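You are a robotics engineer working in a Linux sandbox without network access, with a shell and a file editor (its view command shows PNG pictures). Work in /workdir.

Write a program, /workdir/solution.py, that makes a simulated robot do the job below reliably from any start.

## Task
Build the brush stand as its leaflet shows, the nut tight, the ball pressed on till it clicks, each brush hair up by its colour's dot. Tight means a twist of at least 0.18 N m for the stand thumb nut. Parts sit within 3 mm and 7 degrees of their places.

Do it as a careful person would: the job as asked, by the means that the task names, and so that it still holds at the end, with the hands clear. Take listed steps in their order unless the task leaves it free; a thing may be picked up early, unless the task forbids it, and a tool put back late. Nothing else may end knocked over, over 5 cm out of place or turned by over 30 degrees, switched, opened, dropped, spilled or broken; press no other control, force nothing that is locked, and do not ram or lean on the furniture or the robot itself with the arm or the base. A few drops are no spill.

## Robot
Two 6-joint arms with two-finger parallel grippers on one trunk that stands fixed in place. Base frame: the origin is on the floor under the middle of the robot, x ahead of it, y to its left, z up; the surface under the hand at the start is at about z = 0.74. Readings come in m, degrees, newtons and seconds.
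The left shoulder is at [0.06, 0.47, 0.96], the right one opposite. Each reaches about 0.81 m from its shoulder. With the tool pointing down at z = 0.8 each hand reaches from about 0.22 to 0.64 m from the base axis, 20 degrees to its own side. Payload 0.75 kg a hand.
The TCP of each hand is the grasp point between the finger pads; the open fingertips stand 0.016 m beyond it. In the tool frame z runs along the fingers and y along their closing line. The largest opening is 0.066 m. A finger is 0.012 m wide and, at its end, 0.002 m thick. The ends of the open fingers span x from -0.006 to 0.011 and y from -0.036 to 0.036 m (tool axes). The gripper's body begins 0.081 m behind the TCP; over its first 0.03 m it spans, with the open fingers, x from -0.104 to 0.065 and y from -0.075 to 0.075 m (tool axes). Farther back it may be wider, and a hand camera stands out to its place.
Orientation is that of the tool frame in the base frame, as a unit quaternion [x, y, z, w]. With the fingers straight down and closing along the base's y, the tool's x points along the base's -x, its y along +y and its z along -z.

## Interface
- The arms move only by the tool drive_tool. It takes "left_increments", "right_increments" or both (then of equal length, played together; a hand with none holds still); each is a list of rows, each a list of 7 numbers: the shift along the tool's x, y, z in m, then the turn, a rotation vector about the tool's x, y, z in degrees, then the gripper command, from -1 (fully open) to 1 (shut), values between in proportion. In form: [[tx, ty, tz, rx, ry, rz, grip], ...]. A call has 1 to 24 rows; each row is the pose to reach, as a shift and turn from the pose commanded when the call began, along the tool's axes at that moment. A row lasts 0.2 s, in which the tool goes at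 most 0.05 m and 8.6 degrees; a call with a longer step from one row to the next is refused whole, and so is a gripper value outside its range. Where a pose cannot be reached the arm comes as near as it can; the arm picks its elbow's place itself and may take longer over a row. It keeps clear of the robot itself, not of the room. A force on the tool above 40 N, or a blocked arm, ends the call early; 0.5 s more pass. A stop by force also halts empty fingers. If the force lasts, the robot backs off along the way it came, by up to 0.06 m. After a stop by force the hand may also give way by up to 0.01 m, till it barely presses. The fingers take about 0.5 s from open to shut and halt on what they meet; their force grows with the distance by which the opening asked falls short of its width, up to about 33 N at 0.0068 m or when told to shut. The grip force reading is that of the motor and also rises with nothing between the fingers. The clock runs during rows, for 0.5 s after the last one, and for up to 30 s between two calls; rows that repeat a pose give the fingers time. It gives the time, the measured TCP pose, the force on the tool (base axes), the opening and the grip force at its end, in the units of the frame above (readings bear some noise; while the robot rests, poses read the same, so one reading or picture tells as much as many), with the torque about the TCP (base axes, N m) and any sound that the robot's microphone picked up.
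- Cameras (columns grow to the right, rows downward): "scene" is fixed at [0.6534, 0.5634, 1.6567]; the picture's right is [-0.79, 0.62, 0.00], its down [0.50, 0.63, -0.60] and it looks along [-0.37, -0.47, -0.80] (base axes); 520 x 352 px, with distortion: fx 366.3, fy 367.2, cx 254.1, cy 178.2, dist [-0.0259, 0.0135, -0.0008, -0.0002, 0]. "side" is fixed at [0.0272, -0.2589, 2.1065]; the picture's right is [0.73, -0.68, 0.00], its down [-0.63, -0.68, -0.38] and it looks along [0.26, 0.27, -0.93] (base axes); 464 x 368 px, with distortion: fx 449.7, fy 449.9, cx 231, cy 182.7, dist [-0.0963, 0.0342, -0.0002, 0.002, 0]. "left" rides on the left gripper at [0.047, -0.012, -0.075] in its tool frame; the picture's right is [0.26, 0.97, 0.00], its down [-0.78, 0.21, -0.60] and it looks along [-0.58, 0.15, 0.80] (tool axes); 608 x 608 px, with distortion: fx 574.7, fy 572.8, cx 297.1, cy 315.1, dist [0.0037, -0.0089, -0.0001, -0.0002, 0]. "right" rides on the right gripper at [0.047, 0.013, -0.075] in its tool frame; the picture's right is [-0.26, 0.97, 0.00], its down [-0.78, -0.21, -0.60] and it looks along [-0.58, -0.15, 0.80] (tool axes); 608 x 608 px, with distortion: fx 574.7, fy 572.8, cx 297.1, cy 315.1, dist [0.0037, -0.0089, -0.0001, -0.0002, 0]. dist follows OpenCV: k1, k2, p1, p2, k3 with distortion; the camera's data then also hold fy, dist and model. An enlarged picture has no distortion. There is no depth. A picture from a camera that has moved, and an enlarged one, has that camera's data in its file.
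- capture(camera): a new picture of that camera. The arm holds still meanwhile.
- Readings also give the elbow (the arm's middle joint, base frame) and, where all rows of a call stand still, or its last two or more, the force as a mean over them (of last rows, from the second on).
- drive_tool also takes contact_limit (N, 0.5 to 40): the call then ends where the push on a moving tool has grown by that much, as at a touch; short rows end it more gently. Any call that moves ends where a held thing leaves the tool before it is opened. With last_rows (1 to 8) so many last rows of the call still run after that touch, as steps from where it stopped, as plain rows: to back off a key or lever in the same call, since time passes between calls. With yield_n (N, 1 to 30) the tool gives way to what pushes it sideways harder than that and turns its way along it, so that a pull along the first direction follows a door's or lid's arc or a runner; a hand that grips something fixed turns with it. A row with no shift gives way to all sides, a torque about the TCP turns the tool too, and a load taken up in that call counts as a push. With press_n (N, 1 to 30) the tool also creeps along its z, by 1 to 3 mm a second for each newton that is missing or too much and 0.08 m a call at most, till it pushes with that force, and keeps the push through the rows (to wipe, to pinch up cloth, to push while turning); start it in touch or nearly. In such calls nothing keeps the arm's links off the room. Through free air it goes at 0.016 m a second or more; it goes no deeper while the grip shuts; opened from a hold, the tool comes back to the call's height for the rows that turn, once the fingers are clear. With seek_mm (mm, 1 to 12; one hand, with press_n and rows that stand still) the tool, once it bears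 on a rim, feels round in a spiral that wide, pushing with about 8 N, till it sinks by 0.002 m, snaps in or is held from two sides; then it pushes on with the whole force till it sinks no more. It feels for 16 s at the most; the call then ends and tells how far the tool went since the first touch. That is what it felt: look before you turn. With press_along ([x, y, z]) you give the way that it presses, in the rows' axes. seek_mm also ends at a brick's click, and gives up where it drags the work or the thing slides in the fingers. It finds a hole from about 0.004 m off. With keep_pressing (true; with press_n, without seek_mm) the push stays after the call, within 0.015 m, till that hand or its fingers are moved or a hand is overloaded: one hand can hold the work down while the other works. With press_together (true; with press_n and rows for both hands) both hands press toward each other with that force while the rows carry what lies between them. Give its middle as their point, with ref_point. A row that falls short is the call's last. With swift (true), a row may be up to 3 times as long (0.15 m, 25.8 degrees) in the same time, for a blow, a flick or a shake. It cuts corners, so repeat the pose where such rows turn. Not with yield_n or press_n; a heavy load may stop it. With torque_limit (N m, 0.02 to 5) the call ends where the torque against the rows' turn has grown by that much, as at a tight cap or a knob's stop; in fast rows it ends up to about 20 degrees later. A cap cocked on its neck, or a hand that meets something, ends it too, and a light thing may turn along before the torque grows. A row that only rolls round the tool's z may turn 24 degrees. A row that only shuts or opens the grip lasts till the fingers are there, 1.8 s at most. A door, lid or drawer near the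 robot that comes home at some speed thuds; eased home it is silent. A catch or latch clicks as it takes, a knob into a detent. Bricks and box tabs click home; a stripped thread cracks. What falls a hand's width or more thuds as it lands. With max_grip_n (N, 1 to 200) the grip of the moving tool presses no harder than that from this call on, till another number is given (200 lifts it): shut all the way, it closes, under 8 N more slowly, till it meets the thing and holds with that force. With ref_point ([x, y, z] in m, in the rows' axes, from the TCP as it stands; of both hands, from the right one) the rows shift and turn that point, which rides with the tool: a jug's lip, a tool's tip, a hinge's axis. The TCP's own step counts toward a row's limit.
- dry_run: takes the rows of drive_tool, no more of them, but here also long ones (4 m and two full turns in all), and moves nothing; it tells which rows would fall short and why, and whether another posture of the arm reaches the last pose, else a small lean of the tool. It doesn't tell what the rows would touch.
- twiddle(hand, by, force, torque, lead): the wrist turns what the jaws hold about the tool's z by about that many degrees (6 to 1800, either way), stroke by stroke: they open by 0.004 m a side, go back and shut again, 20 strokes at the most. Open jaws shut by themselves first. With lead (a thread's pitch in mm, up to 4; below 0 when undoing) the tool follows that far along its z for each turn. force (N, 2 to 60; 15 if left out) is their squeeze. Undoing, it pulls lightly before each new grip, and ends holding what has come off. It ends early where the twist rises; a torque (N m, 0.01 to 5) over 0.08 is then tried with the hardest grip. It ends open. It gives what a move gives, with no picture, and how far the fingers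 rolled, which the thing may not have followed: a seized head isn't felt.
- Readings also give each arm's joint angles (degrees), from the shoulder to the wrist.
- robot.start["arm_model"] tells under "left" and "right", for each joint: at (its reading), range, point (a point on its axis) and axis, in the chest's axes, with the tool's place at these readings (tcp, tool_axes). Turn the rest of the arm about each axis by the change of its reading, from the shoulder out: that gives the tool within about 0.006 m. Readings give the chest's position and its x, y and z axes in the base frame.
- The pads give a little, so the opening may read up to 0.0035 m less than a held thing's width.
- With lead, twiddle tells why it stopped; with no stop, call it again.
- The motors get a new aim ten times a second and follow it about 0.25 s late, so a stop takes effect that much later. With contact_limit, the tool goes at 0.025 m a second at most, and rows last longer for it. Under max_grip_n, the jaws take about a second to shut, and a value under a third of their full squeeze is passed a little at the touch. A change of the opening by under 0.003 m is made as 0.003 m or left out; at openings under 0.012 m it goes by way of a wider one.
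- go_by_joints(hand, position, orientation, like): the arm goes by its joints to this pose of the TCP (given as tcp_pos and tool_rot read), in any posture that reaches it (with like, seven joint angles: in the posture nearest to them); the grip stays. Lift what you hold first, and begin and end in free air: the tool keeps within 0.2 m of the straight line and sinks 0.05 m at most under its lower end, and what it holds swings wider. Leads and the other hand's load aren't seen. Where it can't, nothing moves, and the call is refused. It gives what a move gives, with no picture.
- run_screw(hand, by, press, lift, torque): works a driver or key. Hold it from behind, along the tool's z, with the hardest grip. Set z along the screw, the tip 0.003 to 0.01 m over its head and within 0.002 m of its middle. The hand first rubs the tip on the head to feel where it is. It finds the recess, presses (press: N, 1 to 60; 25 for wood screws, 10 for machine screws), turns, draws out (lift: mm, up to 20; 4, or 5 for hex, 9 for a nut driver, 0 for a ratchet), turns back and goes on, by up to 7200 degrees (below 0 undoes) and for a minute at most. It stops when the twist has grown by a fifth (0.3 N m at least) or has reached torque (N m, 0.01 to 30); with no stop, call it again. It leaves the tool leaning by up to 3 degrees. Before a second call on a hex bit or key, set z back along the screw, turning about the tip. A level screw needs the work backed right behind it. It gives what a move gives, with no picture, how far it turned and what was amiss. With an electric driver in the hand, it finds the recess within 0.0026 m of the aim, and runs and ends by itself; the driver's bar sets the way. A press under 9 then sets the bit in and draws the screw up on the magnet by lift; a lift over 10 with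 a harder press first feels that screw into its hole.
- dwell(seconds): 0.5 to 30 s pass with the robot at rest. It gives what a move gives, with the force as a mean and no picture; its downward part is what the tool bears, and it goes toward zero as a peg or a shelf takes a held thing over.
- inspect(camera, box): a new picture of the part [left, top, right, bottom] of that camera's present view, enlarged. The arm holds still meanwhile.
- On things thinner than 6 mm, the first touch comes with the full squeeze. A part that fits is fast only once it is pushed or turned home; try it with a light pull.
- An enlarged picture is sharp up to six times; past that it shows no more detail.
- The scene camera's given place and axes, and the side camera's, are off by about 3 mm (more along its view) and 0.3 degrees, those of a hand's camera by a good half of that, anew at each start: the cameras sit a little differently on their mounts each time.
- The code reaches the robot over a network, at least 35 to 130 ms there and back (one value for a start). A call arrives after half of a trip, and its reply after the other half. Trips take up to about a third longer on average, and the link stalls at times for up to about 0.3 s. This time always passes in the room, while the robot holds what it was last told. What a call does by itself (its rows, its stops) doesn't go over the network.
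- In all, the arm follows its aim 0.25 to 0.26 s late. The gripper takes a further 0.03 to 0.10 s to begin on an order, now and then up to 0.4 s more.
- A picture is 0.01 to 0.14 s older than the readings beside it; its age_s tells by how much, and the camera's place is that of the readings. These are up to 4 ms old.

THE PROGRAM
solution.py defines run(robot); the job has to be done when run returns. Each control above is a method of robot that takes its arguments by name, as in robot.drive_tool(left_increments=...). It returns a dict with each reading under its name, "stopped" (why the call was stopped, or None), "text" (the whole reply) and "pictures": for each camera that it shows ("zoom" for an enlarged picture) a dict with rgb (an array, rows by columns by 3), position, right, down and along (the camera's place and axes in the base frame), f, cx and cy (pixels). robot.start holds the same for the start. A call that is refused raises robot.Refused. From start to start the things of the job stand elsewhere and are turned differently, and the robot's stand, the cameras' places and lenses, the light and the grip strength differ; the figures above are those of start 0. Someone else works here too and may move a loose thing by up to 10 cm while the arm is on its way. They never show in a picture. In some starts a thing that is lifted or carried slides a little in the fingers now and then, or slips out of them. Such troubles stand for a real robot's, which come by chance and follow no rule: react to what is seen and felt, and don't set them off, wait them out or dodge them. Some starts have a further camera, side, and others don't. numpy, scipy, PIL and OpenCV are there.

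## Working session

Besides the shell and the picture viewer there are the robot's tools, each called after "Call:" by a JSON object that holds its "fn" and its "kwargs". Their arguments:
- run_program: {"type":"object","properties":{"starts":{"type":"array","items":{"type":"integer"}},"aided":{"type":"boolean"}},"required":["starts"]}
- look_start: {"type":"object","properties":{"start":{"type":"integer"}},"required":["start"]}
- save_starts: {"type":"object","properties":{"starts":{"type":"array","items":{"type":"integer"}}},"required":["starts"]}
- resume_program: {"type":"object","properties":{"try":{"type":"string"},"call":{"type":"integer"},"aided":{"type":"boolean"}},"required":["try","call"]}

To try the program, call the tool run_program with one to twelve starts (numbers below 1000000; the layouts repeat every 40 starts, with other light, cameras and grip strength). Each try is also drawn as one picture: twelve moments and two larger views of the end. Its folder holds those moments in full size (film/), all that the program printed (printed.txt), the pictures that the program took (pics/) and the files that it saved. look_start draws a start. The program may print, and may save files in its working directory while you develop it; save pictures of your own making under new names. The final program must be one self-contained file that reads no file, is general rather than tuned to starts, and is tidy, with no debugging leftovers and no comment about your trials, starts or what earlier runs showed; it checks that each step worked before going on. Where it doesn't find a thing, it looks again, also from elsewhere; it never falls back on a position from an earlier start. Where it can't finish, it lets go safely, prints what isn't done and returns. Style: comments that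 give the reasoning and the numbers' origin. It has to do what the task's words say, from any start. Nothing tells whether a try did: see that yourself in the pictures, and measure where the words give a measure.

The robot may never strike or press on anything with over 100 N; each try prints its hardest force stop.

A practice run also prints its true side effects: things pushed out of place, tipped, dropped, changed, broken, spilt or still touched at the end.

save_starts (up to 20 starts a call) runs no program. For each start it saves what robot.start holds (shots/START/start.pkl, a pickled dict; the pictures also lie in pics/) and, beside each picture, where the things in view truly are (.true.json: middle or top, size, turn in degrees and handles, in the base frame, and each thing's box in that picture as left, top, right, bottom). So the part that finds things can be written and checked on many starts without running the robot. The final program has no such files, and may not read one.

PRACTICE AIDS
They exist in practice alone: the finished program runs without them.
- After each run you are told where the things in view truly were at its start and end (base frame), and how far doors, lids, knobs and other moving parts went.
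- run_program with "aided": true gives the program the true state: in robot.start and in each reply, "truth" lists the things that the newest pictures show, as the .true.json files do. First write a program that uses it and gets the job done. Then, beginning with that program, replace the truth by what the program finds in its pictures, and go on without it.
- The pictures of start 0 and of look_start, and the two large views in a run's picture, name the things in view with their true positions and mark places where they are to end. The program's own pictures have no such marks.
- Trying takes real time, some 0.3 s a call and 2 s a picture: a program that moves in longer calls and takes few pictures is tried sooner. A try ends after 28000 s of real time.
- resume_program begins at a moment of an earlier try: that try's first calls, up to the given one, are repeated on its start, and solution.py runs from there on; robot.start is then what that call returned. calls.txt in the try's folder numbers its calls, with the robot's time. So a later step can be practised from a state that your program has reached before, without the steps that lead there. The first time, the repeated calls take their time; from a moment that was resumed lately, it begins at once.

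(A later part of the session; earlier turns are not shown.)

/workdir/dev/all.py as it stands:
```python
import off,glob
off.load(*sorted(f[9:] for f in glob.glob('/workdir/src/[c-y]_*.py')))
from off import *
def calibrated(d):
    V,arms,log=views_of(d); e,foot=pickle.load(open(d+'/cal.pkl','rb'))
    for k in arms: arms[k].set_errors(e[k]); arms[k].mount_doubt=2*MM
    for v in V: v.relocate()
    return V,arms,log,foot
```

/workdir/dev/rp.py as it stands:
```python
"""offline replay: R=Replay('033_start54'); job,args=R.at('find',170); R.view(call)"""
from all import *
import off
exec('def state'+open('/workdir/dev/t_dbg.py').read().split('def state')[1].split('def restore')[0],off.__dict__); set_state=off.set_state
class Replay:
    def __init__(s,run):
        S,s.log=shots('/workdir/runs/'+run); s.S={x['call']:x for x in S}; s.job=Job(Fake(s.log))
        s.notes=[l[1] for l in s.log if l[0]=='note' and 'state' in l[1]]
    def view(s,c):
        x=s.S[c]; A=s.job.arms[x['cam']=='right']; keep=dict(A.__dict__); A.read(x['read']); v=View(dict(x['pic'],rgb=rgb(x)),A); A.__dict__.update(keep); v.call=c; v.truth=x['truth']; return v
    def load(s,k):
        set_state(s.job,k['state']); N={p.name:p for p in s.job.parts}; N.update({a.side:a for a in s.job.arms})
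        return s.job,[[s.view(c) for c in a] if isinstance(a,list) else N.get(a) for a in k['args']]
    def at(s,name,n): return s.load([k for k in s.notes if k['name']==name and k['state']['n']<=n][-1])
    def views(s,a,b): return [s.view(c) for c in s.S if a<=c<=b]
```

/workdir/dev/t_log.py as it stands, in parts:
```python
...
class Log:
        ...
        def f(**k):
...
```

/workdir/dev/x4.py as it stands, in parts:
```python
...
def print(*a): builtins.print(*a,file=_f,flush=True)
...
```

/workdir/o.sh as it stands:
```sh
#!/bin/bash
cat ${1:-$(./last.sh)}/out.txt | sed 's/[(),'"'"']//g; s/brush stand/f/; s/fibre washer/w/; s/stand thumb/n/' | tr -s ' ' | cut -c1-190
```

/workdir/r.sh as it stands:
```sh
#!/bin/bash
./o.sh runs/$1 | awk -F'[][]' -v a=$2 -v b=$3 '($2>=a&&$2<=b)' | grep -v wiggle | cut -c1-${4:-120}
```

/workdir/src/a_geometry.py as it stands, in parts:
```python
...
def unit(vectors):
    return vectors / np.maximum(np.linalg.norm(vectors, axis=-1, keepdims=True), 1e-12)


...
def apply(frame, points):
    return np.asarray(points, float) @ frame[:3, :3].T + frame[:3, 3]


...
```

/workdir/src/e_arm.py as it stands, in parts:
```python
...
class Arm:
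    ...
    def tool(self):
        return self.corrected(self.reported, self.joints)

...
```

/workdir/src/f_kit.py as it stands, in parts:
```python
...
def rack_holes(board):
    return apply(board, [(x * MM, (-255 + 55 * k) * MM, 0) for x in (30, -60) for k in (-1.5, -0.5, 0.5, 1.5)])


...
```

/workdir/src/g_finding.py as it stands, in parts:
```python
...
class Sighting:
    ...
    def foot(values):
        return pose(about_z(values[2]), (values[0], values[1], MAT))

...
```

View /tmp/m.png

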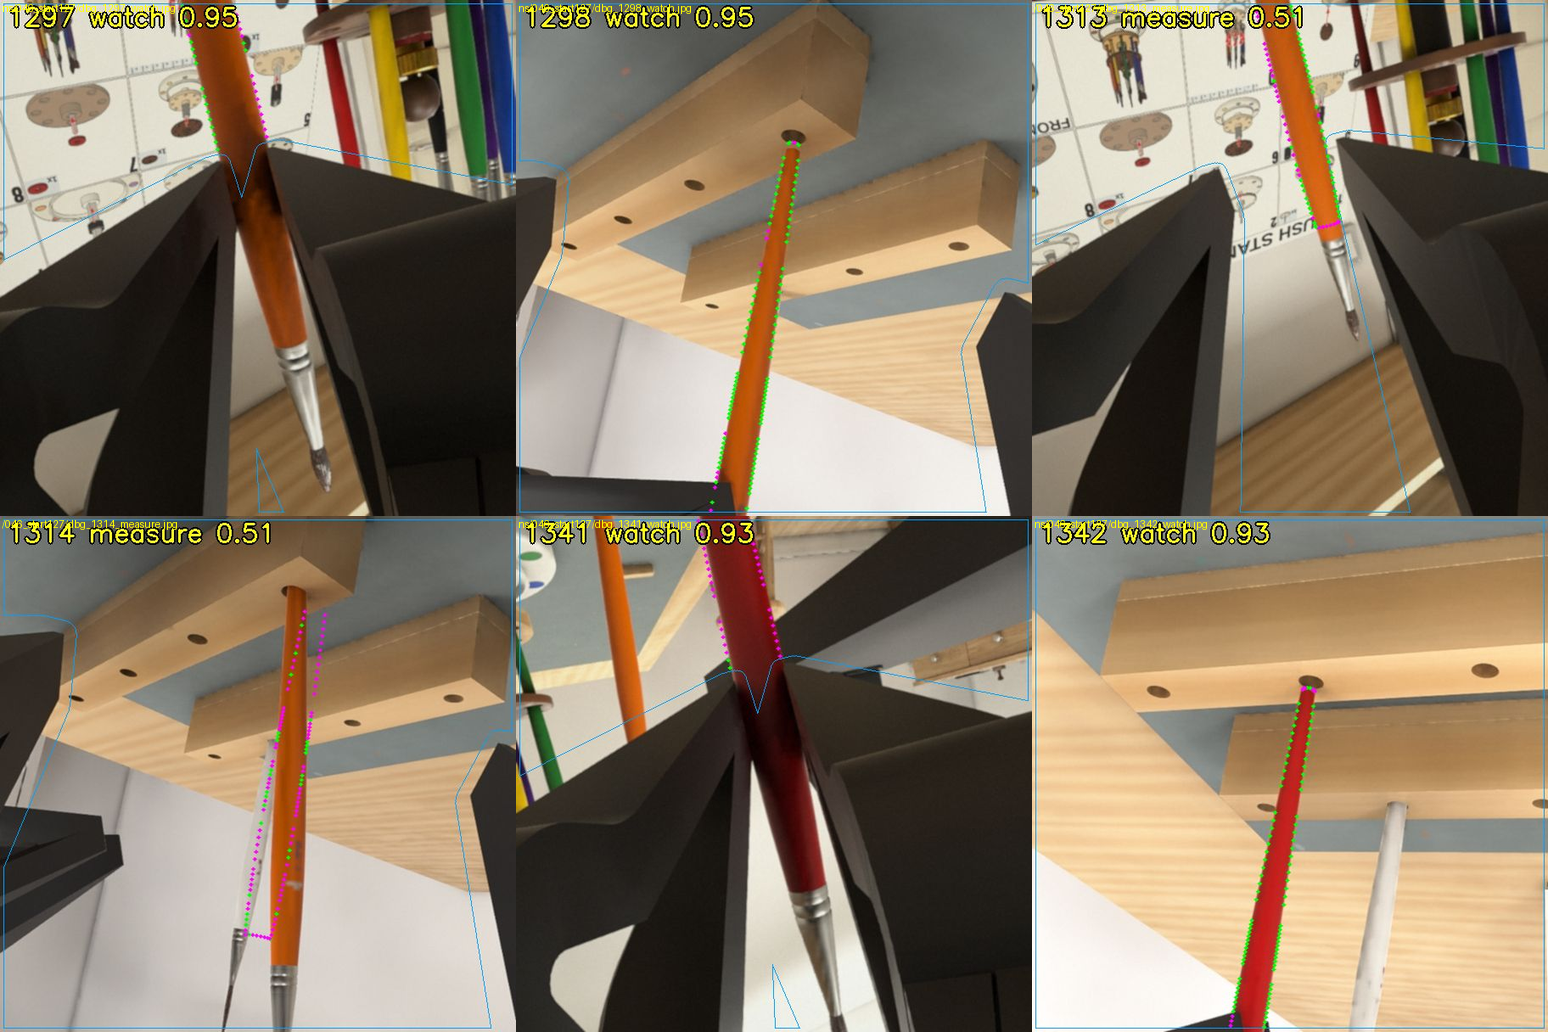

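```bash
cd /workdir && cat src/f_kit.py | sed -n 1,140p; cat src/g_finding.py
```

```text
# ---------------------------------------------------------------------------
# The kit. Sizes are in mm, measured in enlarged pictures from several sides.
# ---------------------------------------------------------------------------

TABLE = 0.740
TABLE_EDGE = 0.21
MAT = TABLE + 12 * MM
TIGHT = 0.18
ROD_TOP = 146 * MM
POST_SHOULDER = 115 * MM
HOLE_RING = 40 * MM
# The sockets' floor is 3 mm above the underside of their disc, which sits at 44 mm.
SOCKET_FLOOR = 47 * MM
BOARD_SIDES = (0.32, 0.80)
BOARD_GREY = np.array([128.0, 135.0, 133.0])
# The leaflet is an A3 tent card whose face leans back by 35 degrees.
LEAFLET_SIDES = (0.297, 0.42)
LEAFLET_LEAN = 35 * DEG

# The dots, anticlockwise from above as on the leaflet.
COLOURS = ("white", "black", "purple", "blue", "green", "yellow", "orange", "red")
# A paint is: hue and its spread (degrees), least and most saturation, least and most value.
PAINTS = {
    "white": (0, 180, 0.0, 0.14, 0.64, 2.0),
    "black": (0, 180, 0.0, 0.50, 0.0, 0.35),
    "purple": (270, 22, 0.35, 1.0, 0.15, 2.0),
    "blue": (222, 22, 0.40, 1.0, 0.15, 2.0),
    "green": (125, 30, 0.35, 1.0, 0.15, 2.0),
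    "yellow": (52, 11, 0.58, 1.0, 0.35, 2.0),
    "orange": (26, 12, 0.66, 1.0, 0.45, 2.0),
    "red": (0, 12, 0.50, 1.0, 0.28, 2.0),
    "brown": (22, 11, 0.22, 0.64, 0.12, 0.62),
    "brass": (45, 14, 0.45, 1.0, 0.20, 2.0),
    "wood": (48, 26, 0.16, 0.60, 0.45, 2.0),
    "grey": (0, 180, 0.0, 0.16, 0.3, 2.0),
}


class Part(Thing):
    """A loose part.

    width is its diameter where it is gripped, and floor the height in it down
    to which the fingertips go. slants are the angles between the fingers and
    its axis at which it can be fitted, best first. rests are the leans of its
    axis at which it comes to rest. drop is how far above its seat it is let go.
    A reversible part fits either way up, and a keyed one has a square hole.
    """

    def __init__(self, name, shape, paint, width, floor, slants, rests=(0,), drop=0, reversible=False, keyed=False):
        super().__init__(name, shape, paint=paint)
        self.width, self.floor, self.drop = width * MM, floor * MM, drop * MM
        self.slants, self.rests = slants, np.array(rests) * DEG
        self.reversible, self.keyed = reversible, keyed
        self.coat = shape.skin
        self.seat = None
        self.guesses = []
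        self.taken = self.fitted = False
        self.doubtful = True

    def either_way(self):
        """Its pose and, if it is reversible, the same with the other end taken as its top."""
        return [self.frame] + [self.frame @ pose(about_y(math.pi), self.shape.height * Z)] * self.reversible


def foot_shape():
    # The white dot is a mere outline and the rim is rounded, so neither gives a clear edge.
    dots = station_circles(65 * MM, 14.2 * MM, 6.9 * MM, 24)[1:]
    post = [line(a, b, 24) for a, b in zip(square(5 * MM, 14 * MM), square(5 * MM, POST_SHOULDER))]
    return Turned([(0, 0), (76, 0), (76, 14), (4.9, 14), (4.9, 115), (2.9, 118), (2.9, 145), (2, 146), (0, 146)],
                  dots + post, slice(5, None))


def hubbed(rim, height, marks=()):
    """A dish or disc round the hub that they all have, with its square hole."""
    profile = [(5, 0), *rim, (12.5, rim[-1][1]), (12.5, height), (5, height)]
    return Turned(profile, square_edges(5.25 * MM, height * MM) + list(marks), slice(1, -1))


def tube(outer, inner, height):
    return Turned([(inner, 0), (outer, 0), (outer, height), (inner, height)])


def ball_shape():
    """It is turned in six bands, and can rest on each; its hole is in the flat one."""
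    marks = [circle(0 * Z, 7 * MM, 30), circle(0 * Z, 4.3 * MM, 20), circle(1.2 * MM * Z, 3.2 * MM, 20)]
    shape = Turned([(0, 9), (3.2, 9), (3.2, 1.2), (4.3, 0), (7, 0), (10.5, 4), (12, 10), (10.5, 16), (6.5, 20.5), (0, 22)],
                   marks, smooth=True)
    shape.middle = 10 * MM * Z
    return shape


def brush_shape(ferrule):
    """All handles swell alike over their length, which ends where the ferrule begins."""
    handle = [(radius, share * ferrule) for radius, share in
              ((2.2, 0.003), (3.25, 0.25), (4.4, 0.5), (4.8, 0.62), (5.0, 0.76), (4.85, 0.86), (4.45, 0.93), (3.8, 1))]
    ends = [circle(0 * Z, 1.9 * MM, 14), circle(ferrule * MM * Z, 3.8 * MM, 20)]
    return Turned([(0, 0), *handle, (3.7, 175), (0, 190)], ends, slice(0, 9), rims=False)


def furniture():
    """The table, and the robot's own deck with the 25 mm by which the robot keeps clear of it."""
    return [Thing("table", Slab((1.0, 1.6, 0.1)), pose(position=(TABLE_EDGE + 0.5, 0, TABLE - 0.05)), close=True),
            Thing("deck", Block((0.4, 1.3, 0.1)), pose(position=(-0.01, 0, 0.808)))]


def board_fixtures(board):
    """The board, given the middle of its top, and what is fixed on it."""
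    blocks = [("far rack", (30, 210, 35), (30, -255)), ("near rack", (30, 210, 35), (-60, -255)),
              ("washer's rest", (32, 7, 8), (-110, 45)), ("peg", (14, 14, 12), (45, 135))]
    things = [Thing(name, Block(np.array(sides) * MM), board @ pose(position=np.r_[place, sides[2] / 2] * MM), paint="wood")
              for name, sides, place in blocks]
    return things + [Thing("board", Slab((*BOARD_SIDES, 0.04)), shifted(board, -0.02 * Z), close=True)]


def rack_hole_shape():
    return Turned([(4.5, 34), (6, 34), (6, 35), (4.5, 35)], [circle(35 * MM * Z, 3.8 * MM, 40)], slice(0))


def rack_holes(board):
    return apply(board, [(x * MM, (-255 + 55 * k) * MM, 0) for x in (30, -60) for k in (-1.5, -0.5, 0.5, 1.5)])


def in_rack(part, frame):
    return part.slender and frame[2, 2] > 0.99 and frame[2, 3] < MAT + 20 * MM


def stack_parts():
    """What goes on the post, in the leaflet's order, each seated on the one before."""
    nut = Turned([(3.35, 0), (7.5, 0), (7.5, 5), (13, 5), (13, 13), (12, 14), (3.35, 14)])
    parts = [
        Part("drip dish", hubbed([(54, 0), (56, 8), (53.5, 8), (51, 3)], 16),
             "white", 25, 5.5, (50, 55, 45), keyed=True),
        Part("short sleeve", tube(11.5, 7.55, 14), "black", 23, 3, (48, 55, 42), (0, 90, 35), reversible=True),
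        Part("socket disc", hubbed([(50, 0), (50, 11)], 23, station_circles(HOLE_RING, 11 * MM, 5.15 * MM)),
             "wood", 25, 13.5, (32, 25, 40, 50), keyed=True),
        Part("long sleeve", tube(11.5, 7.55, 34), "black", 23, 16, (25, 15, 35, 45, 55), (0, 90, 35), reversible=True),
        Part("guide disc", hubbed([(50, 0), (50, 5.2), (49.3, 6)], 18, station_circles(HOLE_RING, 6 * MM, 5.7 * MM)),
             "brown", 25, 8.5, (25, 15, 35, 45, 55), keyed=True),
        Part("washer", tube(11, 3.5, 3), "red", 22, -1, (10, 18, 26, 35), drop=2.2, reversible=True),
        Part("thumb nut", nut, "brass", 26, 2, (18, 26, 35, 45), (0, 42, 90, 180), drop=5.6),
# ---------------------------------------------------------------------------
# Finding things
# ---------------------------------------------------------------------------

CELL = 2.5 * MM


def find_dots(view):
    """The coloured dots that show on white ground: (place on the foot, pixel)."""
    least = view.rgb.min(2)
    ground = cv2.morphologyEx(least, cv2.MORPH_CLOSE, np.ones((51, 51)))
    spots = ((least < 0.68 * ground) & (view.free > 0)).astype(np.uint8)
    dots = []
    for outline in cv2.findContours(spots, cv2.RETR_LIST, cv2.CHAIN_APPROX_NONE)[0]:
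        if len(outline) < 16:
            continue
        centre, sides, _ = cv2.fitEllipse(outline)
        size = max(sides) / view.scale(view.at_height(centre, MAT + 14 * MM))
        if not 9 * MM < size < 18 * MM or cv2.contourArea(outline) < 0.92 * math.pi * sides[0] * sides[1] / 4:
            continue
        white = np.median(view.colours(centre + 1.4 * (outline[:, 0] - centre)), axis=0)
        hue, saturation, _ = hsv(255 * view.colours(np.array(centre)) / np.maximum(white, 1))
        if hsv(white)[1] < 0.42:
            index = 1 if saturation < 0.25 else min(range(2, 8), key=lambda k: abs(wrap(hue - PAINTS[COLOURS[k]][0], 360)))
            dots.append((station(index, 65 * MM, 14 * MM), centre))
    return dots


def find_foot(shape, view):
    """A fit of the foot in one view, begun from its dots; or None."""
    dots = find_dots(view)
    if len(dots) < 4:
        return None
    places, pixels = (np.array(column) for column in zip(*dots))
    seen = view.at_height(pixels, MAT + 14 * MM)
    guesses = []
    for a, b in itertools.combinations(range(len(dots)), 2):
        rotation = about_z(heading(seen[a] - seen[b]) - heading(places[a] - places[b]))
        frame = pose(rotation, (seen[a] + seen[b] - rotation @ (places[a] + places[b])) / 2)
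        guesses.append((frame, np.linalg.norm(apply(frame, places) - seen, axis=1) < 14 * MM))
    frame, good = max(guesses, key=lambda guess: guess[1].sum())
    if good.sum() < 4:
        return None
    doubt = np.array([0.03] * 3 + [3 * DEG] * 3)

    def misfit(step):
        return np.r_[(view.pixels(apply(nudged(frame, step * doubt), places[good])) - pixels[good]).ravel(), step]

    fit = Fit(shape, nudged(frame, least_squares(misfit, np.zeros(6)).x * doubt), [view], doubt, pivot=0 * Z, reach=4)
    return fit if fit.support > 0.55 else None


class Sighting:
    """The foot as one picture shows it, for calibrating that picture's arm."""

    def __init__(self, view, fit):
        self.view, self.frame = view, fit.frame
        self.from_camera = inverse(view.frame) @ fit.frame
        lever = np.eye(6)
        lever[:3, 3:] = np.cross(np.eye(3), fit.frame[:3, 3] - view.eye).T
        # Readings are steady to 0.1 mm and about a milliradian.
        noise = lever @ np.diag([0.12 * MM] * 3 + [0.0007] * 3) ** 2 @ lever.T
        self.weight = np.linalg.inv(np.linalg.cholesky(fit.covariance + noise))

    def misfit(self, foot):
        arm = self.view.arm
        seen = arm.corrected(self.view.reported, self.view.joints) @ arm.true_mount @ self.from_camera
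        return self.weight @ difference(seen, foot)


def calibrate(arms, sightings):
    """Set the arms' errors so that all sightings agree on one level foot: (its pose, each one's misfit)."""
    def foot(values):
        return pose(about_z(values[2]), (values[0], values[1], MAT))

    def misfit(values):
        for arm, errors in zip(arms, values[3:].reshape(len(arms), -1)):
            arm.set_errors(errors * ERROR_SIZES)
        return np.concatenate([values[3:]] + [sighting.misfit(foot(values)) for sighting in sightings])

    last = sightings[-1].frame
    guess = np.concatenate([last[:2, 3], [heading(last[:, 0])]] + [arm.errors / ERROR_SIZES for arm in arms])
    values = least_squares(misfit, guess, method="lm", xtol=1e-4).x
    return foot(values), np.linalg.norm(misfit(values)[len(values) - 3:].reshape(-1, 6), axis=1)


def votes(views, paint, points):
    """In what share of the views that show them these points have that paint."""
    shown, painted = np.zeros((2, *points.shape[:-1]), np.float32)
    for view in views:
        pixels = view.pixels(points)
        shown += (here := view.shows(pixels))
        painted[here] += view.painted(paint, pixels[here])
    return painted / (shown + 0.3)


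def find_patch(views, paint, cells, pattern, yaws):
    """The level pose in which a pattern (weights for points about its origin) best matches the paint."""
    shares, patch = votes(views, paint, cells), grid((0.7, 1.0), CELL)
    found = []
    for yaw in yaws:
        scores = cv2.filter2D(shares, -1, np.float32(pattern(patch @ about_z(yaw))), borderType=cv2.BORDER_CONSTANT)
        found.append((scores.max(), pose(about_z(yaw), cells.reshape(-1, 3)[scores.argmax()])))
    return max(found, key=first)[1]


def find_board(views, guess):
    """The middle of the board's top: a grey rectangle with wood all round it."""
    def pattern(points):
        beyond = (abs(points[..., :2]) - np.divide(BOARD_SIDES, 2)).max(-1)
        return np.clip(-beyond / CELL, -1, 1) * (abs(beyond) < 0.02)

    return find_patch(views, "grey", guess[:3, 3] + grid((0.6, 1.1), CELL), pattern,
                      heading(guess[:, 0]) + np.arange(-20, 20, 0.5) * DEG)


def find_leaflet(views, board):
    """The leaflet's face, from its lower edge: the line behind the board where the table turns white."""
    def pattern(points):
        beyond = np.maximum(-points[..., 0], abs(points[..., 1]) - LEAFLET_SIDES[1] / 2)
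        return np.clip(-beyond / CELL, -1, 1) * (abs(beyond) < 0.02) * (points[..., 0] < 0.03)

    cells = apply(board, (0.31, 0, TABLE - MAT)) + grid((0.3, 1.1), CELL)
    edge = find_patch(views, "white", cells, pattern, np.arange(-40, 40) * DEG)
    return Thing("leaflet", Block((*LEAFLET_SIDES, 0.02)),
                 edge @ pose(about_y(LEAFLET_LEAN - math.pi / 2)) @ pose(position=(LEAFLET_SIDES[0] / 2, 0, -0.01)))


def ground(points, things):
    """These points, dropped onto whatever level thing is under them."""
    heights = [thing.frame[2, 3] + thing.shape.top(apply(inverse(thing.frame), points))
               for thing in things if thing.axis[2] > 0.99]
    return points + (np.max(heights, axis=0, initial=TABLE) - points[..., 2])[..., None] * Z


def taken_up(points, things):
    """Which points lie in or within 2 mm of one of the things."""
    near = np.zeros(points.shape[:-1], bool)
    for thing in things:
        near |= thing.shape.distance(apply(inverse(thing.frame), points)) < 2 * MM
    return near


def clash(a, b):
    """Whether two things can't both be where they are: one lies mostly in the other, or reaches 5 mm into it.

    A brush may do the latter, for the shapes lack the holes that it stands in.
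    """
    for one, other in ((a, b), (b, a)):
        if isinstance(one.shape, Turned) and not isinstance(other.shape, Slab):
            distances = other.shape.distance(apply(inverse(other.frame) @ one.frame, one.shape.skin))
            if (one.paint == other.paint and np.median(distances) < 3 * MM
                    or distances.min() < -5 * MM and not (a.slender or b.slender)):
                return True
    return False


def clearest(views, points, others):
    """The views in the order of how fully and from how near they show these points."""
    return sorted(views, key=lambda view: norm(view.eye - points[0]) - view.sees(points, others).mean())


def centred(shape, rotation, middle):
    return pose(rotation, middle - rotation @ shape.middle)


def resting(shape, rotation, spot):
    """The pose of a shape so turned that lies with its middle over this spot."""
    frame = centred(shape, rotation, spot)
    return shifted(frame, (spot[2] - apply(frame, shape.skin)[:, 2].min()) * Z)


def rest_turns(part, step):
    """The ways in which a part may be turned when at rest."""
    for lean in part.rests:
        span = 90 if part.keyed else 1 if lean % math.pi == 0 else 180 if part.reversible and lean > 1 else 360
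        for azimuth in range(0, span, step):
            yield about_z(azimuth * DEG) @ about_y(lean)


def likeness(part, frame, views, others):
    """How well a pose explains the views that show it, by paint and by edges: from 0 to about 1."""
    scores = []
    for view in clearest(views, apply(frame, part.coat[::len(part.coat) // 20]), others)[:8]:
        hull = cv2.convexHull(np.float32(view.pixels(apply(frame, part.coat))), returnPoints=False)[:, 0]
        rim = around(part.coat[hull], 60)[0]
        core = rim * Z if part.slender else part.shape.middle
        seen = view.sees(apply(frame, core + 0.7 * (rim - core)), others)
        if seen.mean() > (0.25 if part.slender else 0.6):
            inner, outer, outside = (view.painted(part.paint, view.pixels(apply(frame, core + share * (rim - core))))
                                     [seen].mean() for share in (0.5, 0.8, 1.8 if part.slender else 1.3))
            edges = 2 * match(part.shape, frame, view, 2 * MM, others)[0]
            scores.append(edges * (0.3 + 0.35 * (inner + outer)) * (1 - 0.5 * outside))
    # Nothing hangs in the air, nor does one half of a leaning brush. From afar, heights are good to about 5 mm.
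    skin, along = apply(frame, part.shape.skin), part.shape.skin[:, 2]
    heights = (skin - ground(skin, others))[:, 2]
    halves = (along < 0.11, along > 0.08) if part.slender and frame[2, 2] < 0.9 else [...]
    aloft = max(max(heights[half].min() for half in halves) - 5 * MM, 0)
    return sum(scores) / (len(scores) + 0.4) / (1 + aloft / (5 * MM))


def aligned(part, frame, view, reach, others):
    """A guess slid to match one view: along the ground or, if that is seen edge on, across the line of sight."""
    steep = unit(apply(frame, part.shape.middle) - view.eye)[2] < -0.3 and not part.slender
    shift = (match(part.shape, frame, view, reach, others, Z if steep else None)[1] - frame)[:3, 3]
    # A brush's sides tell nothing about a shift along it.
    return shifted(frame, shift - part.slender * (shift @ frame[:3, 2]) * frame[:3, 2])


def matched(shape, guess, views, reach, others):
    """How well a guess can be slid to match each view by itself, in all, and the shift that each takes."""
    scores, frames = zip(*(match(shape, guess, view, reach, others) for view in views))
    return sum(scores), [(frame - guess)[:3, 3] for frame in frames]


def find_compact(part, views, cells, others):
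    """Guesses of a part's pose on these cells of the ground: where its paint shows, its outline is tried."""
    def tries(spot, view, step):
        return sorted((match(shape, resting(shape, rotation, spot), view, 0.8 * shape.size, others, Z)
                       for rotation in rest_turns(part, 360 if shape.smooth else step)), key=first, reverse=True)

    shape, spots = part.shape, []
    shares = votes(views, part.paint, cells + shape.middle) * (cells[..., 0] > TABLE_EDGE)
    shares[taken_up(cells, [thing for thing in others if thing.paint == part.paint])] *= 0.3
    # A patch counts for less where its paint goes on all round it.
    size = 2 * round(0.7 * shape.radius / CELL) + 1
    density = cv2.blur(shares, (size, size)) - 0.7 * cv2.blur(shares, (3 * size, 3 * size))
    # The discs and the dish are coloured like the table and the leaflet, so for them paint tells less.
    while (best := density.max()) > 0.15 and len(spots) < (120 if part.keyed else 30):
        row, column = divmod(int(density.argmax()), density.shape[1])
        cv2.circle(density, (column, row), round(shape.size / CELL), 0, -1)
        spot = cells[row, column]
        clear = clearest(views, circle(spot + shape.middle, 1.5 * shape.radius, 8)[0], others)
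        spots.append((tries(spot, clear[0], 45)[0][0] * (best + (1 if part.keyed else 0.2)), spot, clear))
    for _, spot, clear in sorted(spots, key=first, reverse=True)[:6]:
        for _, guess in tries(spot, clear[0], 15)[:2]:
            yield Fit(shape, guess, [view for view in clear if view.arm is clear[0].arm][:3],
                      [6 * MM] * 3 + [8 * DEG] * 3, others).frame


def streak_ends(paint, views):
    """Pairs of points between which a rod of this paint may run.

    A streak in a view spans a plane, which cuts the ground or another such plane in a line.
    """
    streaks = []
    for view in views:
        for outline in cv2.findContours(view.painted(paint) * view.free, cv2.RETR_LIST, cv2.CHAIN_APPROX_SIMPLE)[0]:
            centre, (width, length), angle = cv2.minAreaRect(outline)
            if width > length:
                width, length, angle = length, width, angle + 90
            if length > max(25, 2.5 * width) and width > 4:
                ends = view.rays(centre + np.outer((-0.5, 0.5), length * level((angle + 90) * DEG)[:2]))
                streaks.append([view.eye, unit(np.cross(*ends)), *ends])
    streaks = np.reshape(streaks, (-1, 4, 3))
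    eyes, normals, rays = streaks[:, 0], streaks[:, 1], streaks[:, 2:]
    a, b = np.nonzero(abs(normals @ normals.T) < 0.97)
    ranges = ((eyes[b] - eyes[a]) * normals[b]).sum(1)[:, None] / ((rays[a] * normals[b, None]).sum(2) + 1e-9)
    ends = (eyes[a, None] + ranges[..., None] * rays[a])[((0.05 < ranges) & (ranges < 0.8)).all(1)]
    ends = np.vstack([ends, *(eyes[:, None] + rays * (floor + 5 * MM - eyes[:, None, 2:]) / np.minimum(rays[..., 2:], -1e-3)
                              for floor in (TABLE, MAT))])
    return np.vstack([ends, ends[:, ::-1]])


def slid_along(part, frame, views, others):
    """A brush's pose on the same line, slid and perhaps turned end for end.

    The handle has to cover the paint, and the ferrule what goes on from there unlike the plain ground.
    """
    along, handle = np.arange(-100, 240) * MM, part.coat[:, 2].max()
    painted, striped = np.zeros((2, len(along)))
    for view in views:
        points = apply(aligned(part, frame, view, 4 * MM, others), np.outer(along, Z))
        aside = np.cross(frame[:3, 2], unit(points - view.eye))
        strip = view.pixels(points + np.multiply.outer(np.arange(-7, 8) * MM, unit(aside)))
        weights = view.sees(points, others) * (aside ** 2).sum(1)
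        painted += weights * (view.painted(part.paint, strip[6:9]).mean(0) - 0.4)
        striped += weights * (np.minimum(view.colours(strip).std(0).mean(1) / 25, 1) - 0.5)

    def score(way):
        heights = way[1] * (along - way[0])
        return painted @ ((0 <= heights) & (heights < handle)) + 0.5 * striped @ ((handle <= heights) & (heights < 0.18)) - abs(way[0])

    tip, sense = max(itertools.product(along, (1, -1)), key=score)
    return frame @ pose(np.diag([sense, 1, sense]), tip * Z)


def find_slender(part, views, holes, others):
    """Guesses of a brush's pose: standing in one of the holes, or with its ferrule at the end of a streak."""
    length = part.coat[:, 2].max()
    ends = np.vstack([holes[:, None] + (0 * Z, length * Z), streak_ends(part.paint, views)])
    axes = unit(ends[:, 1] - ends[:, 0])
    tips = ends[:, 1] - length * axes
    points = tips[:, None] + np.linspace(0.25, 0.97, 10)[:, None] * length * axes[:, None]
    scores = np.zeros(len(tips))
    for view in views:
        aside = 9 * MM * unit(np.cross(axes[:, None], points - view.eye))
        on, left, right = (view.painted(part.paint, view.pixels(points + sense * aside)) for sense in (0, -1, 1))
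        scores += (view.shows(view.pixels(points)) * np.where(on, ~(left | right), -0.2)).sum(1)
    scores[(points[..., 2].min(1) < TABLE - 5 * MM) | (taken_up(points, others).mean(1) > 0.5)] = 0
    for among in (len(holes), None, None, None):
        if scores[best := scores[:among].argmax()] > 0:
            scores[np.linalg.norm(points - points[best], axis=2).max(1) < 8 * MM] = 0
            clear = clearest(views, points[best], others)[:8]
            axis, tip = slid_along(part, pose(swing(Z, axes[best]), tips[best]), clear, others)[:3, 2:].T
            misses = np.linalg.norm(np.cross(holes - tip, axis), axis=1)
            if abs(axis[2]) > 0.99 and misses.min() < 10 * MM:
                axis = axis * np.sign(axis[2])
                tip = tip + axis * ((holes[misses.argmin()] - tip) @ axis)
            yield Fit(part.shape, pose(swing(Z, axis), tip), clear, [2 * MM] * 3 + [2 * DEG] * 3, others, reach=4).frame


def find_parts(parts, views, cells, holes, others):
    """Give those of the parts that the views show their poses: the surest first, and no two in one place.

    Each also gets all its fair guesses, best first, to be looked at closely.
    """
    cells, candidates = ground(cells, others), []
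    for part in parts:
        frames = find_slender(part, views, holes, others) if part.slender else find_compact(part, views, cells, others)
        # Level edges and seams can pass for a lying brush, but hardly anything for a standing one.
        candidates += [(likeness(part, frame, views, others) * (0.6 if part.slender and frame[2, 2] < 0.9 else 1), part, frame)
                       for frame in frames]
        part.guesses = []
    for score, part, frame in sorted(candidates, key=first, reverse=True):
        found = Thing(part.name, part.shape, frame, paint=part.paint)
        known = [thing for thing in (*others, *parts) if thing.frame is not None and thing is not part]
        if score > 0.2 and not any(clash(found, thing) for thing in known):
            part.guesses.append(frame)
            if score > 0.4 and part.frame is None:
                part.frame, part.doubtful = frame, not (part.slender and frame[2, 2] > 0.99)


def find_hole(shape, middle, views, others):
    """The ball's turn as told by its hole, a dark spot in a lighter ring; None if no view shows that."""
    turns = np.array([about_z(azimuth) @ about_y(lean) for lean in np.arange(0, 181, 4) * DEG
                      for azimuth in np.linspace(0, 2 * math.pi, 1 + int(90 * math.sin(lean)), endpoint=False)])
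    face = np.array([circle(1.2 * MM * Z, 1.8 * MM, 12)[0], circle(0 * Z, 5.6 * MM, 12)[0]]) - shape.middle
    contrast = np.zeros(len(turns))
    for view, slip in zip(views, matched(shape, pose(position=middle - shape.middle), views, 14 * MM, others)[1]):
        points = middle + slip + np.einsum("nij,rkj->rnki", turns, face)
        spot, ring = view.colours(view.pixels(points)).sum(-1)
        facing = (turns[..., 2] * unit(points[0, :, 0] - view.eye)).sum(1) * view.sees(points[0, :, 0], others)
        # The hole is under half as bright as the face round it, while shading alone takes off up to a fifth.
        contrast += np.clip(3 * facing - 0.3, 0, 1) * (0.8 - spot.mean(1) / (np.percentile(ring, 20, axis=1) + 1))
    return turns[contrast.argmax()] if contrast.max() > 0.2 else None


def examine(part, guess, views, others):
    """A part's pose from enlarged views of where it is guessed to be. Every way of resting is tried."""
    def fitted(frame, slips, lean):
        return Fit(shape, frame, views, [10 * MM] * 3 + [lean, lean, 5 * DEG], others, reach=7, slips=slips)

    def leaning(frame, reach=14 * MM):
        return fitted(frame, matched(shape, frame, views, reach, others)[1], 10 * DEG)

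    def merit(fit):
        return fit.hits - 0.4 * fit.count - fit.slip ** 2

    shape = part.shape
    if part.slender:
        for _ in range(2):
            # One that stands upright is at the bottom of its hole.
            guess = guess if guess[2, 2] > 0.99 else slid_along(part, guess, views, others)
            guess = fitted(guess, [(aligned(part, guess, view, 12 * MM, others) - guess)[:3, 3] for view in views], 5 * DEG).frame
        return guess
    middle = apply(guess, shape.middle)
    if shape.smooth and (rotation := find_hole(shape, middle, views, others)) is not None:
        best = leaning(centred(shape, rotation, middle))
    else:
        frames = [centred(shape, rotation, middle) for rotation in rest_turns(part, 15)]
        tries = sorted(((*matched(shape, frame, views, 14 * MM, others), frame) for frame in frames), key=first, reverse=True)
        best = max((fitted(frame, slips, 1e-4) for _, slips, frame in tries[:16]), key=merit)
        # It may also lean on something. A ring of eight holes leaves such a disc's turn unsure by 45 degrees.
        odd = max(leaning(best.frame), leaning(guess), key=merit)
        odd = max(odd, leaning(odd.frame @ pose(about_z(45 * DEG)), 3 * MM), key=merit)
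        best = odd if merit(odd) > merit(best) + 0.15 * best.count else best
    seated = resting(shape, best.frame[:3, :3], ground(apply(best.frame, shape.middle), others))
    return seated if abs(seated - best.frame)[2, 3] < 2.5 * MM else best.frame
```

```bash
cd /workdir && cat > /tmp/a.py <<'E'
from rp import *
R=Replay('046_start127')
def T(c,name):
    return [t for t in R.S[c]['truth'] if name in t['name']]
T0={}
for c in sorted(R.S)[:70]:
    for t in R.S[c]['truth']: T0.setdefault(t['name'],t)
for k,t in T0.items():
    if 'handled' in k or 'foot' in k: print(k,t['centre'],t.get('tilt'),t.get('yaw'))
for c,n in((1298,'orange'),(1342,'red'),(1362,'red'),(1386,'red'),(1477,'red'),(1594,'red')):
    job,a=R.at('hole_shift',c); v=R.view(c); A=job.arms[1]; f=A.tool@A.in_hand
    print(c,T(c,n+'-')[0],'\n   tip',(f[:3,3]*1e3).round(1),'mid',(apply(f,A.load.shape.middle)*1e3).round(1),'dir',unit(f[:3,3]-v.eye).round(2),'y',A.tool[:3,1].round(2))
print((rack_holes(job.board)*1e3).round(1), job.foot.frame[:3,3])
E
./py /tmp/a.py
```

```text
brush stand foot [0.518, -0.007, 0.825] 0 -90.0
red-handled brush [0.518, -0.236, 0.847] 178 -90.0
orange-handled brush [0.428, -0.292, 0.847] 178 -91.0
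yellow-handled brush [0.515, -0.347, 0.847] 180 -90.0
green-handled brush [0.429, -0.179, 0.847] 178 -91.0
blue-handled brush [0.427, -0.343, 0.847] 178 -90.0
purple-handled brush [0.519, -0.18, 0.847] 178 -90.0
black-handled brush [0.428, -0.235, 0.847] 178 -90.0
white-handled brush [0.516, -0.29, 0.847] 180 -90.0
1298 {'name': 'orange-handled brush', 'centre': [0.428, -0.177, 0.887], 'size': [0.01, 0.01, 0.19], 'yaw': -90.0, 'tilt': 180, 'foot_top_z': [0.792, 0.982]} 
   tip [ 425.7 -173.7  790.9] mid [ 426.2 -173.6  885.9] dir [ 0.52 -0.68 -0.51] y [-0.64  0.77  0.01]
1342 {'name': 'red-handled brush', 'centre': [0.429, -0.291, 0.885], 'size': [0.01, 0.01, 0.19], 'yaw': -10.0, 'tilt': 179, 'foot_top_z': [0.79, 0.98]} 
   tip [ 427.8 -287.4  790.3] mid [ 428.1 -287.3  885.3] dir [ 0.78 -0.4  -0.47] y [-0.87 -0.5   0.01]
1362 {'name': 'red-handled brush', 'centre': [0.428, -0.291, 0.885], 'size': [0.01, 0.01, 0.19], 'yaw': -5.0, 'tilt': 180, 'foot_top_z': [0.79, 0.98]} 
   tip [ 427.4 -287.1  789.9] mid [ 427.1 -287.   884.9] dir [ 0.78 -0.4  -0.48] y [-0.87 -0.5   0.  ]
1386 {'name': 'red-handled brush', 'centre': [0.429, -0.291, 0.885], 'size': [0.01, 0.01, 0.19], 'yaw': -2.0, 'tilt': 180, 'foot_top_z': [0.79, 0.98]} 
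   tip [ 428.4 -286.6  789.4] mid [ 428.1 -287.   884.4] dir [ 0.78 -0.4  -0.48] y [-0.87 -0.5   0.01]
1477 {'name': 'red-handled brush', 'centre': [0.429, -0.292, 0.884], 'size': [0.01, 0.01, 0.19], 'yaw': -19.0, 'tilt': 180, 'foot_top_z': [0.789, 0.979]} 
   tip [ 428.4 -287.1  790.7] mid [ 427.8 -287.3  885.7] dir [ 0.78 -0.4  -0.48] y [-0.99 -0.17 -0.01]
1594 {'name': 'red-handled brush', 'centre': [0.427, -0.235, 0.882], 'size': [0.01, 0.01, 0.19], 'yaw': -77.0, 'tilt': 180, 'foot_top_z': [0.787, 0.977]} 
   tip [ 425.4 -230.8  788.7] mid [ 425.4 -230.8  883.7] dir [ 0.48 -0.7  -0.52] y [-0.64  0.77  0.01]
[[ 515.3 -340.2  752. ]
 [ 515.3 -285.2  752. ]
 [ 515.3 -230.2  752. ]
 [ 515.3 -175.2  752. ]
 [ 425.3 -340.1  752. ]
 [ 425.3 -285.1  752. ]
 [ 425.3 -230.1  752. ]
 [ 425.3 -175.1  752. ]] [ 0.5144 -0.0044  0.752 ]
```

```bash
cd /workdir && ./r.sh 046_start122 60 112 150; echo ...; ./r.sh 046_start122 790 925 170; echo; grep -n "locate_stand\|survey" runs/046_start124/out.txt | cut -c1-100
```

```text
[79] FIND cpu 34 missing [] []
[79] survey [468.45 115.22]
[79] PLAN long sleeve left slant 55 strain 0.1 0.3 crowd 2.4 0.0 cpu 3
[79] PLAN guide disc left slant 25 strain 0.2 0.0 crowd 0.0 0.1 cpu 0
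[79] PLAN washer left slant 10 strain 0.1 0.0 crowd 0.0 1.5 cpu 7
[79] PLAN thumb nut left slant 18 strain 0.1 0.0 crowd 0.0 0.0 cpu 0
[79] PLAN ball left slant 26 strain 0.3 0.1 crowd 0.2 0.7 cpu 3
[89] confirm drip dish True 0.81 err [-3.4 -2.7 -0.1] lean 0 yaw 38.2/T037 cpu 2
[89] PLAN drip dish left slant 50 strain 0.4 0.3 crowd 0.0 0.0 cpu 1
[94] measure 0.73/286 err [-3.6 -2.1 -0.1] lean 0 yaw 37.9/T037 h -14.1
[97] measure 0.75/504 err [-3.5 -2.0 -0.2] lean 0 yaw 37.8/T037 h -14.2
[100] picked 23.8 [33.4]
[102] watch 0.72/125 SLID [-0.3 0.5 0.1] [-0.1 -0.1 0.3] err [-0.4 -0.2 0.2] lean 1 yaw 0.9/T10
[102] stand 0.00/0 [0. 0. 0.]
[106] home_in 2 [-0.2 -0.3 0.7]
[107] watch 0.72/124 [ 0.1 -0.1 0.4] [-0. 0. -0.2] err [0.5 0.3 0.0] lean 0 yaw 0.7/T10
[107] stand 0.00/0 [0. 0. 0.]
...
[798] locate_stand 0.68 [466.3 114.42]
[798] holes [err [0.0 0.0 0.5] lean 0 yaw -1.2/T0-2 err [0.0 0.0 1.0] lean 0 yaw -0.5/T0-1] 0.3
[798] DONE true_up
[805] confirm ball True 0.74 lean 101 at [170 33 0] cpu 1
[805] PLAN ball left slant 100 shallow strain 8.1 0.1 crowd 0.8 0.0 HALT [0.319 0.091] lean 49 cpu 4
[808] measure 0.76/153 lean 101 at [170 33 -1] h -135.7
[811] measure 0.79/307 lean 101 at [170 33 0] h -135.5
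[812] STOPPED drive_tool stopped in row 5 left hand: the force on the tool passed its limit at 40 N the readings are from after the stop; the commanded pose is now the me
[812] TROUBLE in approach : stopped in row 5 left hand: the force on the tool passed its limit at 40 N the readings are from after the stop; the commanded pose is now the
[816] DONE recover
[830] confirm ball True 0.79 lean 123 at [177 25 1] cpu 2
[830] PLAN LAST RESORT ball left askew -0.81 strain 0.1 crowd 2.1 cpu 10
[833] measure 0.82/140 lean 124 at [177 24 0] h -131.3
[836] measure 0.90/278 lean 124 at [177 24 0] h -131.4
[840] picked 23.0 [33.4]
[843] watch 0.89/64 [-1.1 -0.1 0.4] [ 0. 2.7 -1.3] lean 103 at [-151 87 41]
[849] home_in 3 [ 0.1 -0.8 1. ]
[850] watch 0.96/60 [-0.1 -0.1 0.4] [-0. 0.8 0.1] lean 104 at [-149 90 13]
[851] lower True 1 calls 0.1 [-139. 90.]
[854] measure 0.78/139 lean 104 at [-148 90 12] h -123.0
[862] confirm ball True 0.65 lean 104 at [-148 90 12] cpu 3
[862] PLAN ball left slant -80 strain 0.5 0.1 crowd 0.0 0.0 HALT [0.318 0.196] lean 49 cpu 7
[865] measure 0.94/101 lean 104 at [-146 90 11] h -123.8
[868] measure 0.85/200 lean 104 at [-147 90 11] h -123.6
[871] picked 22.1 [32.7]
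[873] watch 0.80/56 [ 0. 0.4 -0.4] [-0.1 1.6 -1.6] lean 47 at [-149 89 44]
[875] home_in 1 [ 0.8 -0.3 -0.1]
[876] watch 0.80/56 [-0.1 0. -0. ] [ 0.1 -0.2 -0.2] lean 49 at [-149 90 15]
[877] lower True 1 calls 0.4 [-148.9 81.8]
[880] measure 0.71/101 lean 49 at [-149 90 11] h -132.2
[888] confirm ball True 0.76 lean 49 at [-149 90 12] cpu 3
[888] PLAN ball left slant 10 strain 0.3 0.1 crowd 0.0 0.0 HALT [0.318 0.204] lean 0 cpu 2
[892] measure 0.81/90 lean 49 at [-149 90 12] h -131.8
[895] measure 0.77/180 lean 49 at [-150 89 11] h -132.3
[898] picked 22.1 [32.6]
[900] watch 0.72/47 SLID [0.9 0.2 0.2] [-0.2 5.4 -0. ] lean 5 at [-148 90 39]
[902] home_in 1 [-0.3 -0.8 -0.1]
[903] watch 0.85/46 [ 0.8 0.1 -0.5] [-0.2 1.6 0.6] lean 2 at [-149 91 13]
[904] lower True 1 calls -0.4 [-148.5 90.8]
[907] measure 0.78/90 lean 1 at [-148 91 9] h -137.9
[915] confirm ball True 0.70 lean 0 at [-149 91 11] cpu 3
[915] PLAN ball left slant 10 strain 0.2 0.0 crowd 0.0 0.0 cpu 0
[918] measure 0.75/90 lean 0 at [-148 91 10] h -137.4
[921] measure 0.74/180 lean 0 at [-148 90 9] h -138.2
[924] picked 22.1 [33.0]

2:[76] survey [465.34 -43.38]
210:[820]  locate_stand 0.69 [468.69 -57.73]
217:[859]  locate_stand 0.69 [468.64 -57.76]
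223:[894]  locate_stand 0.56 [468.78 -57.17]
269:[1053]  locate_stand 0.55 [468.67 -57.51]
370:[1367]  locate_stand 0.71 [468.58 -57.27]
```

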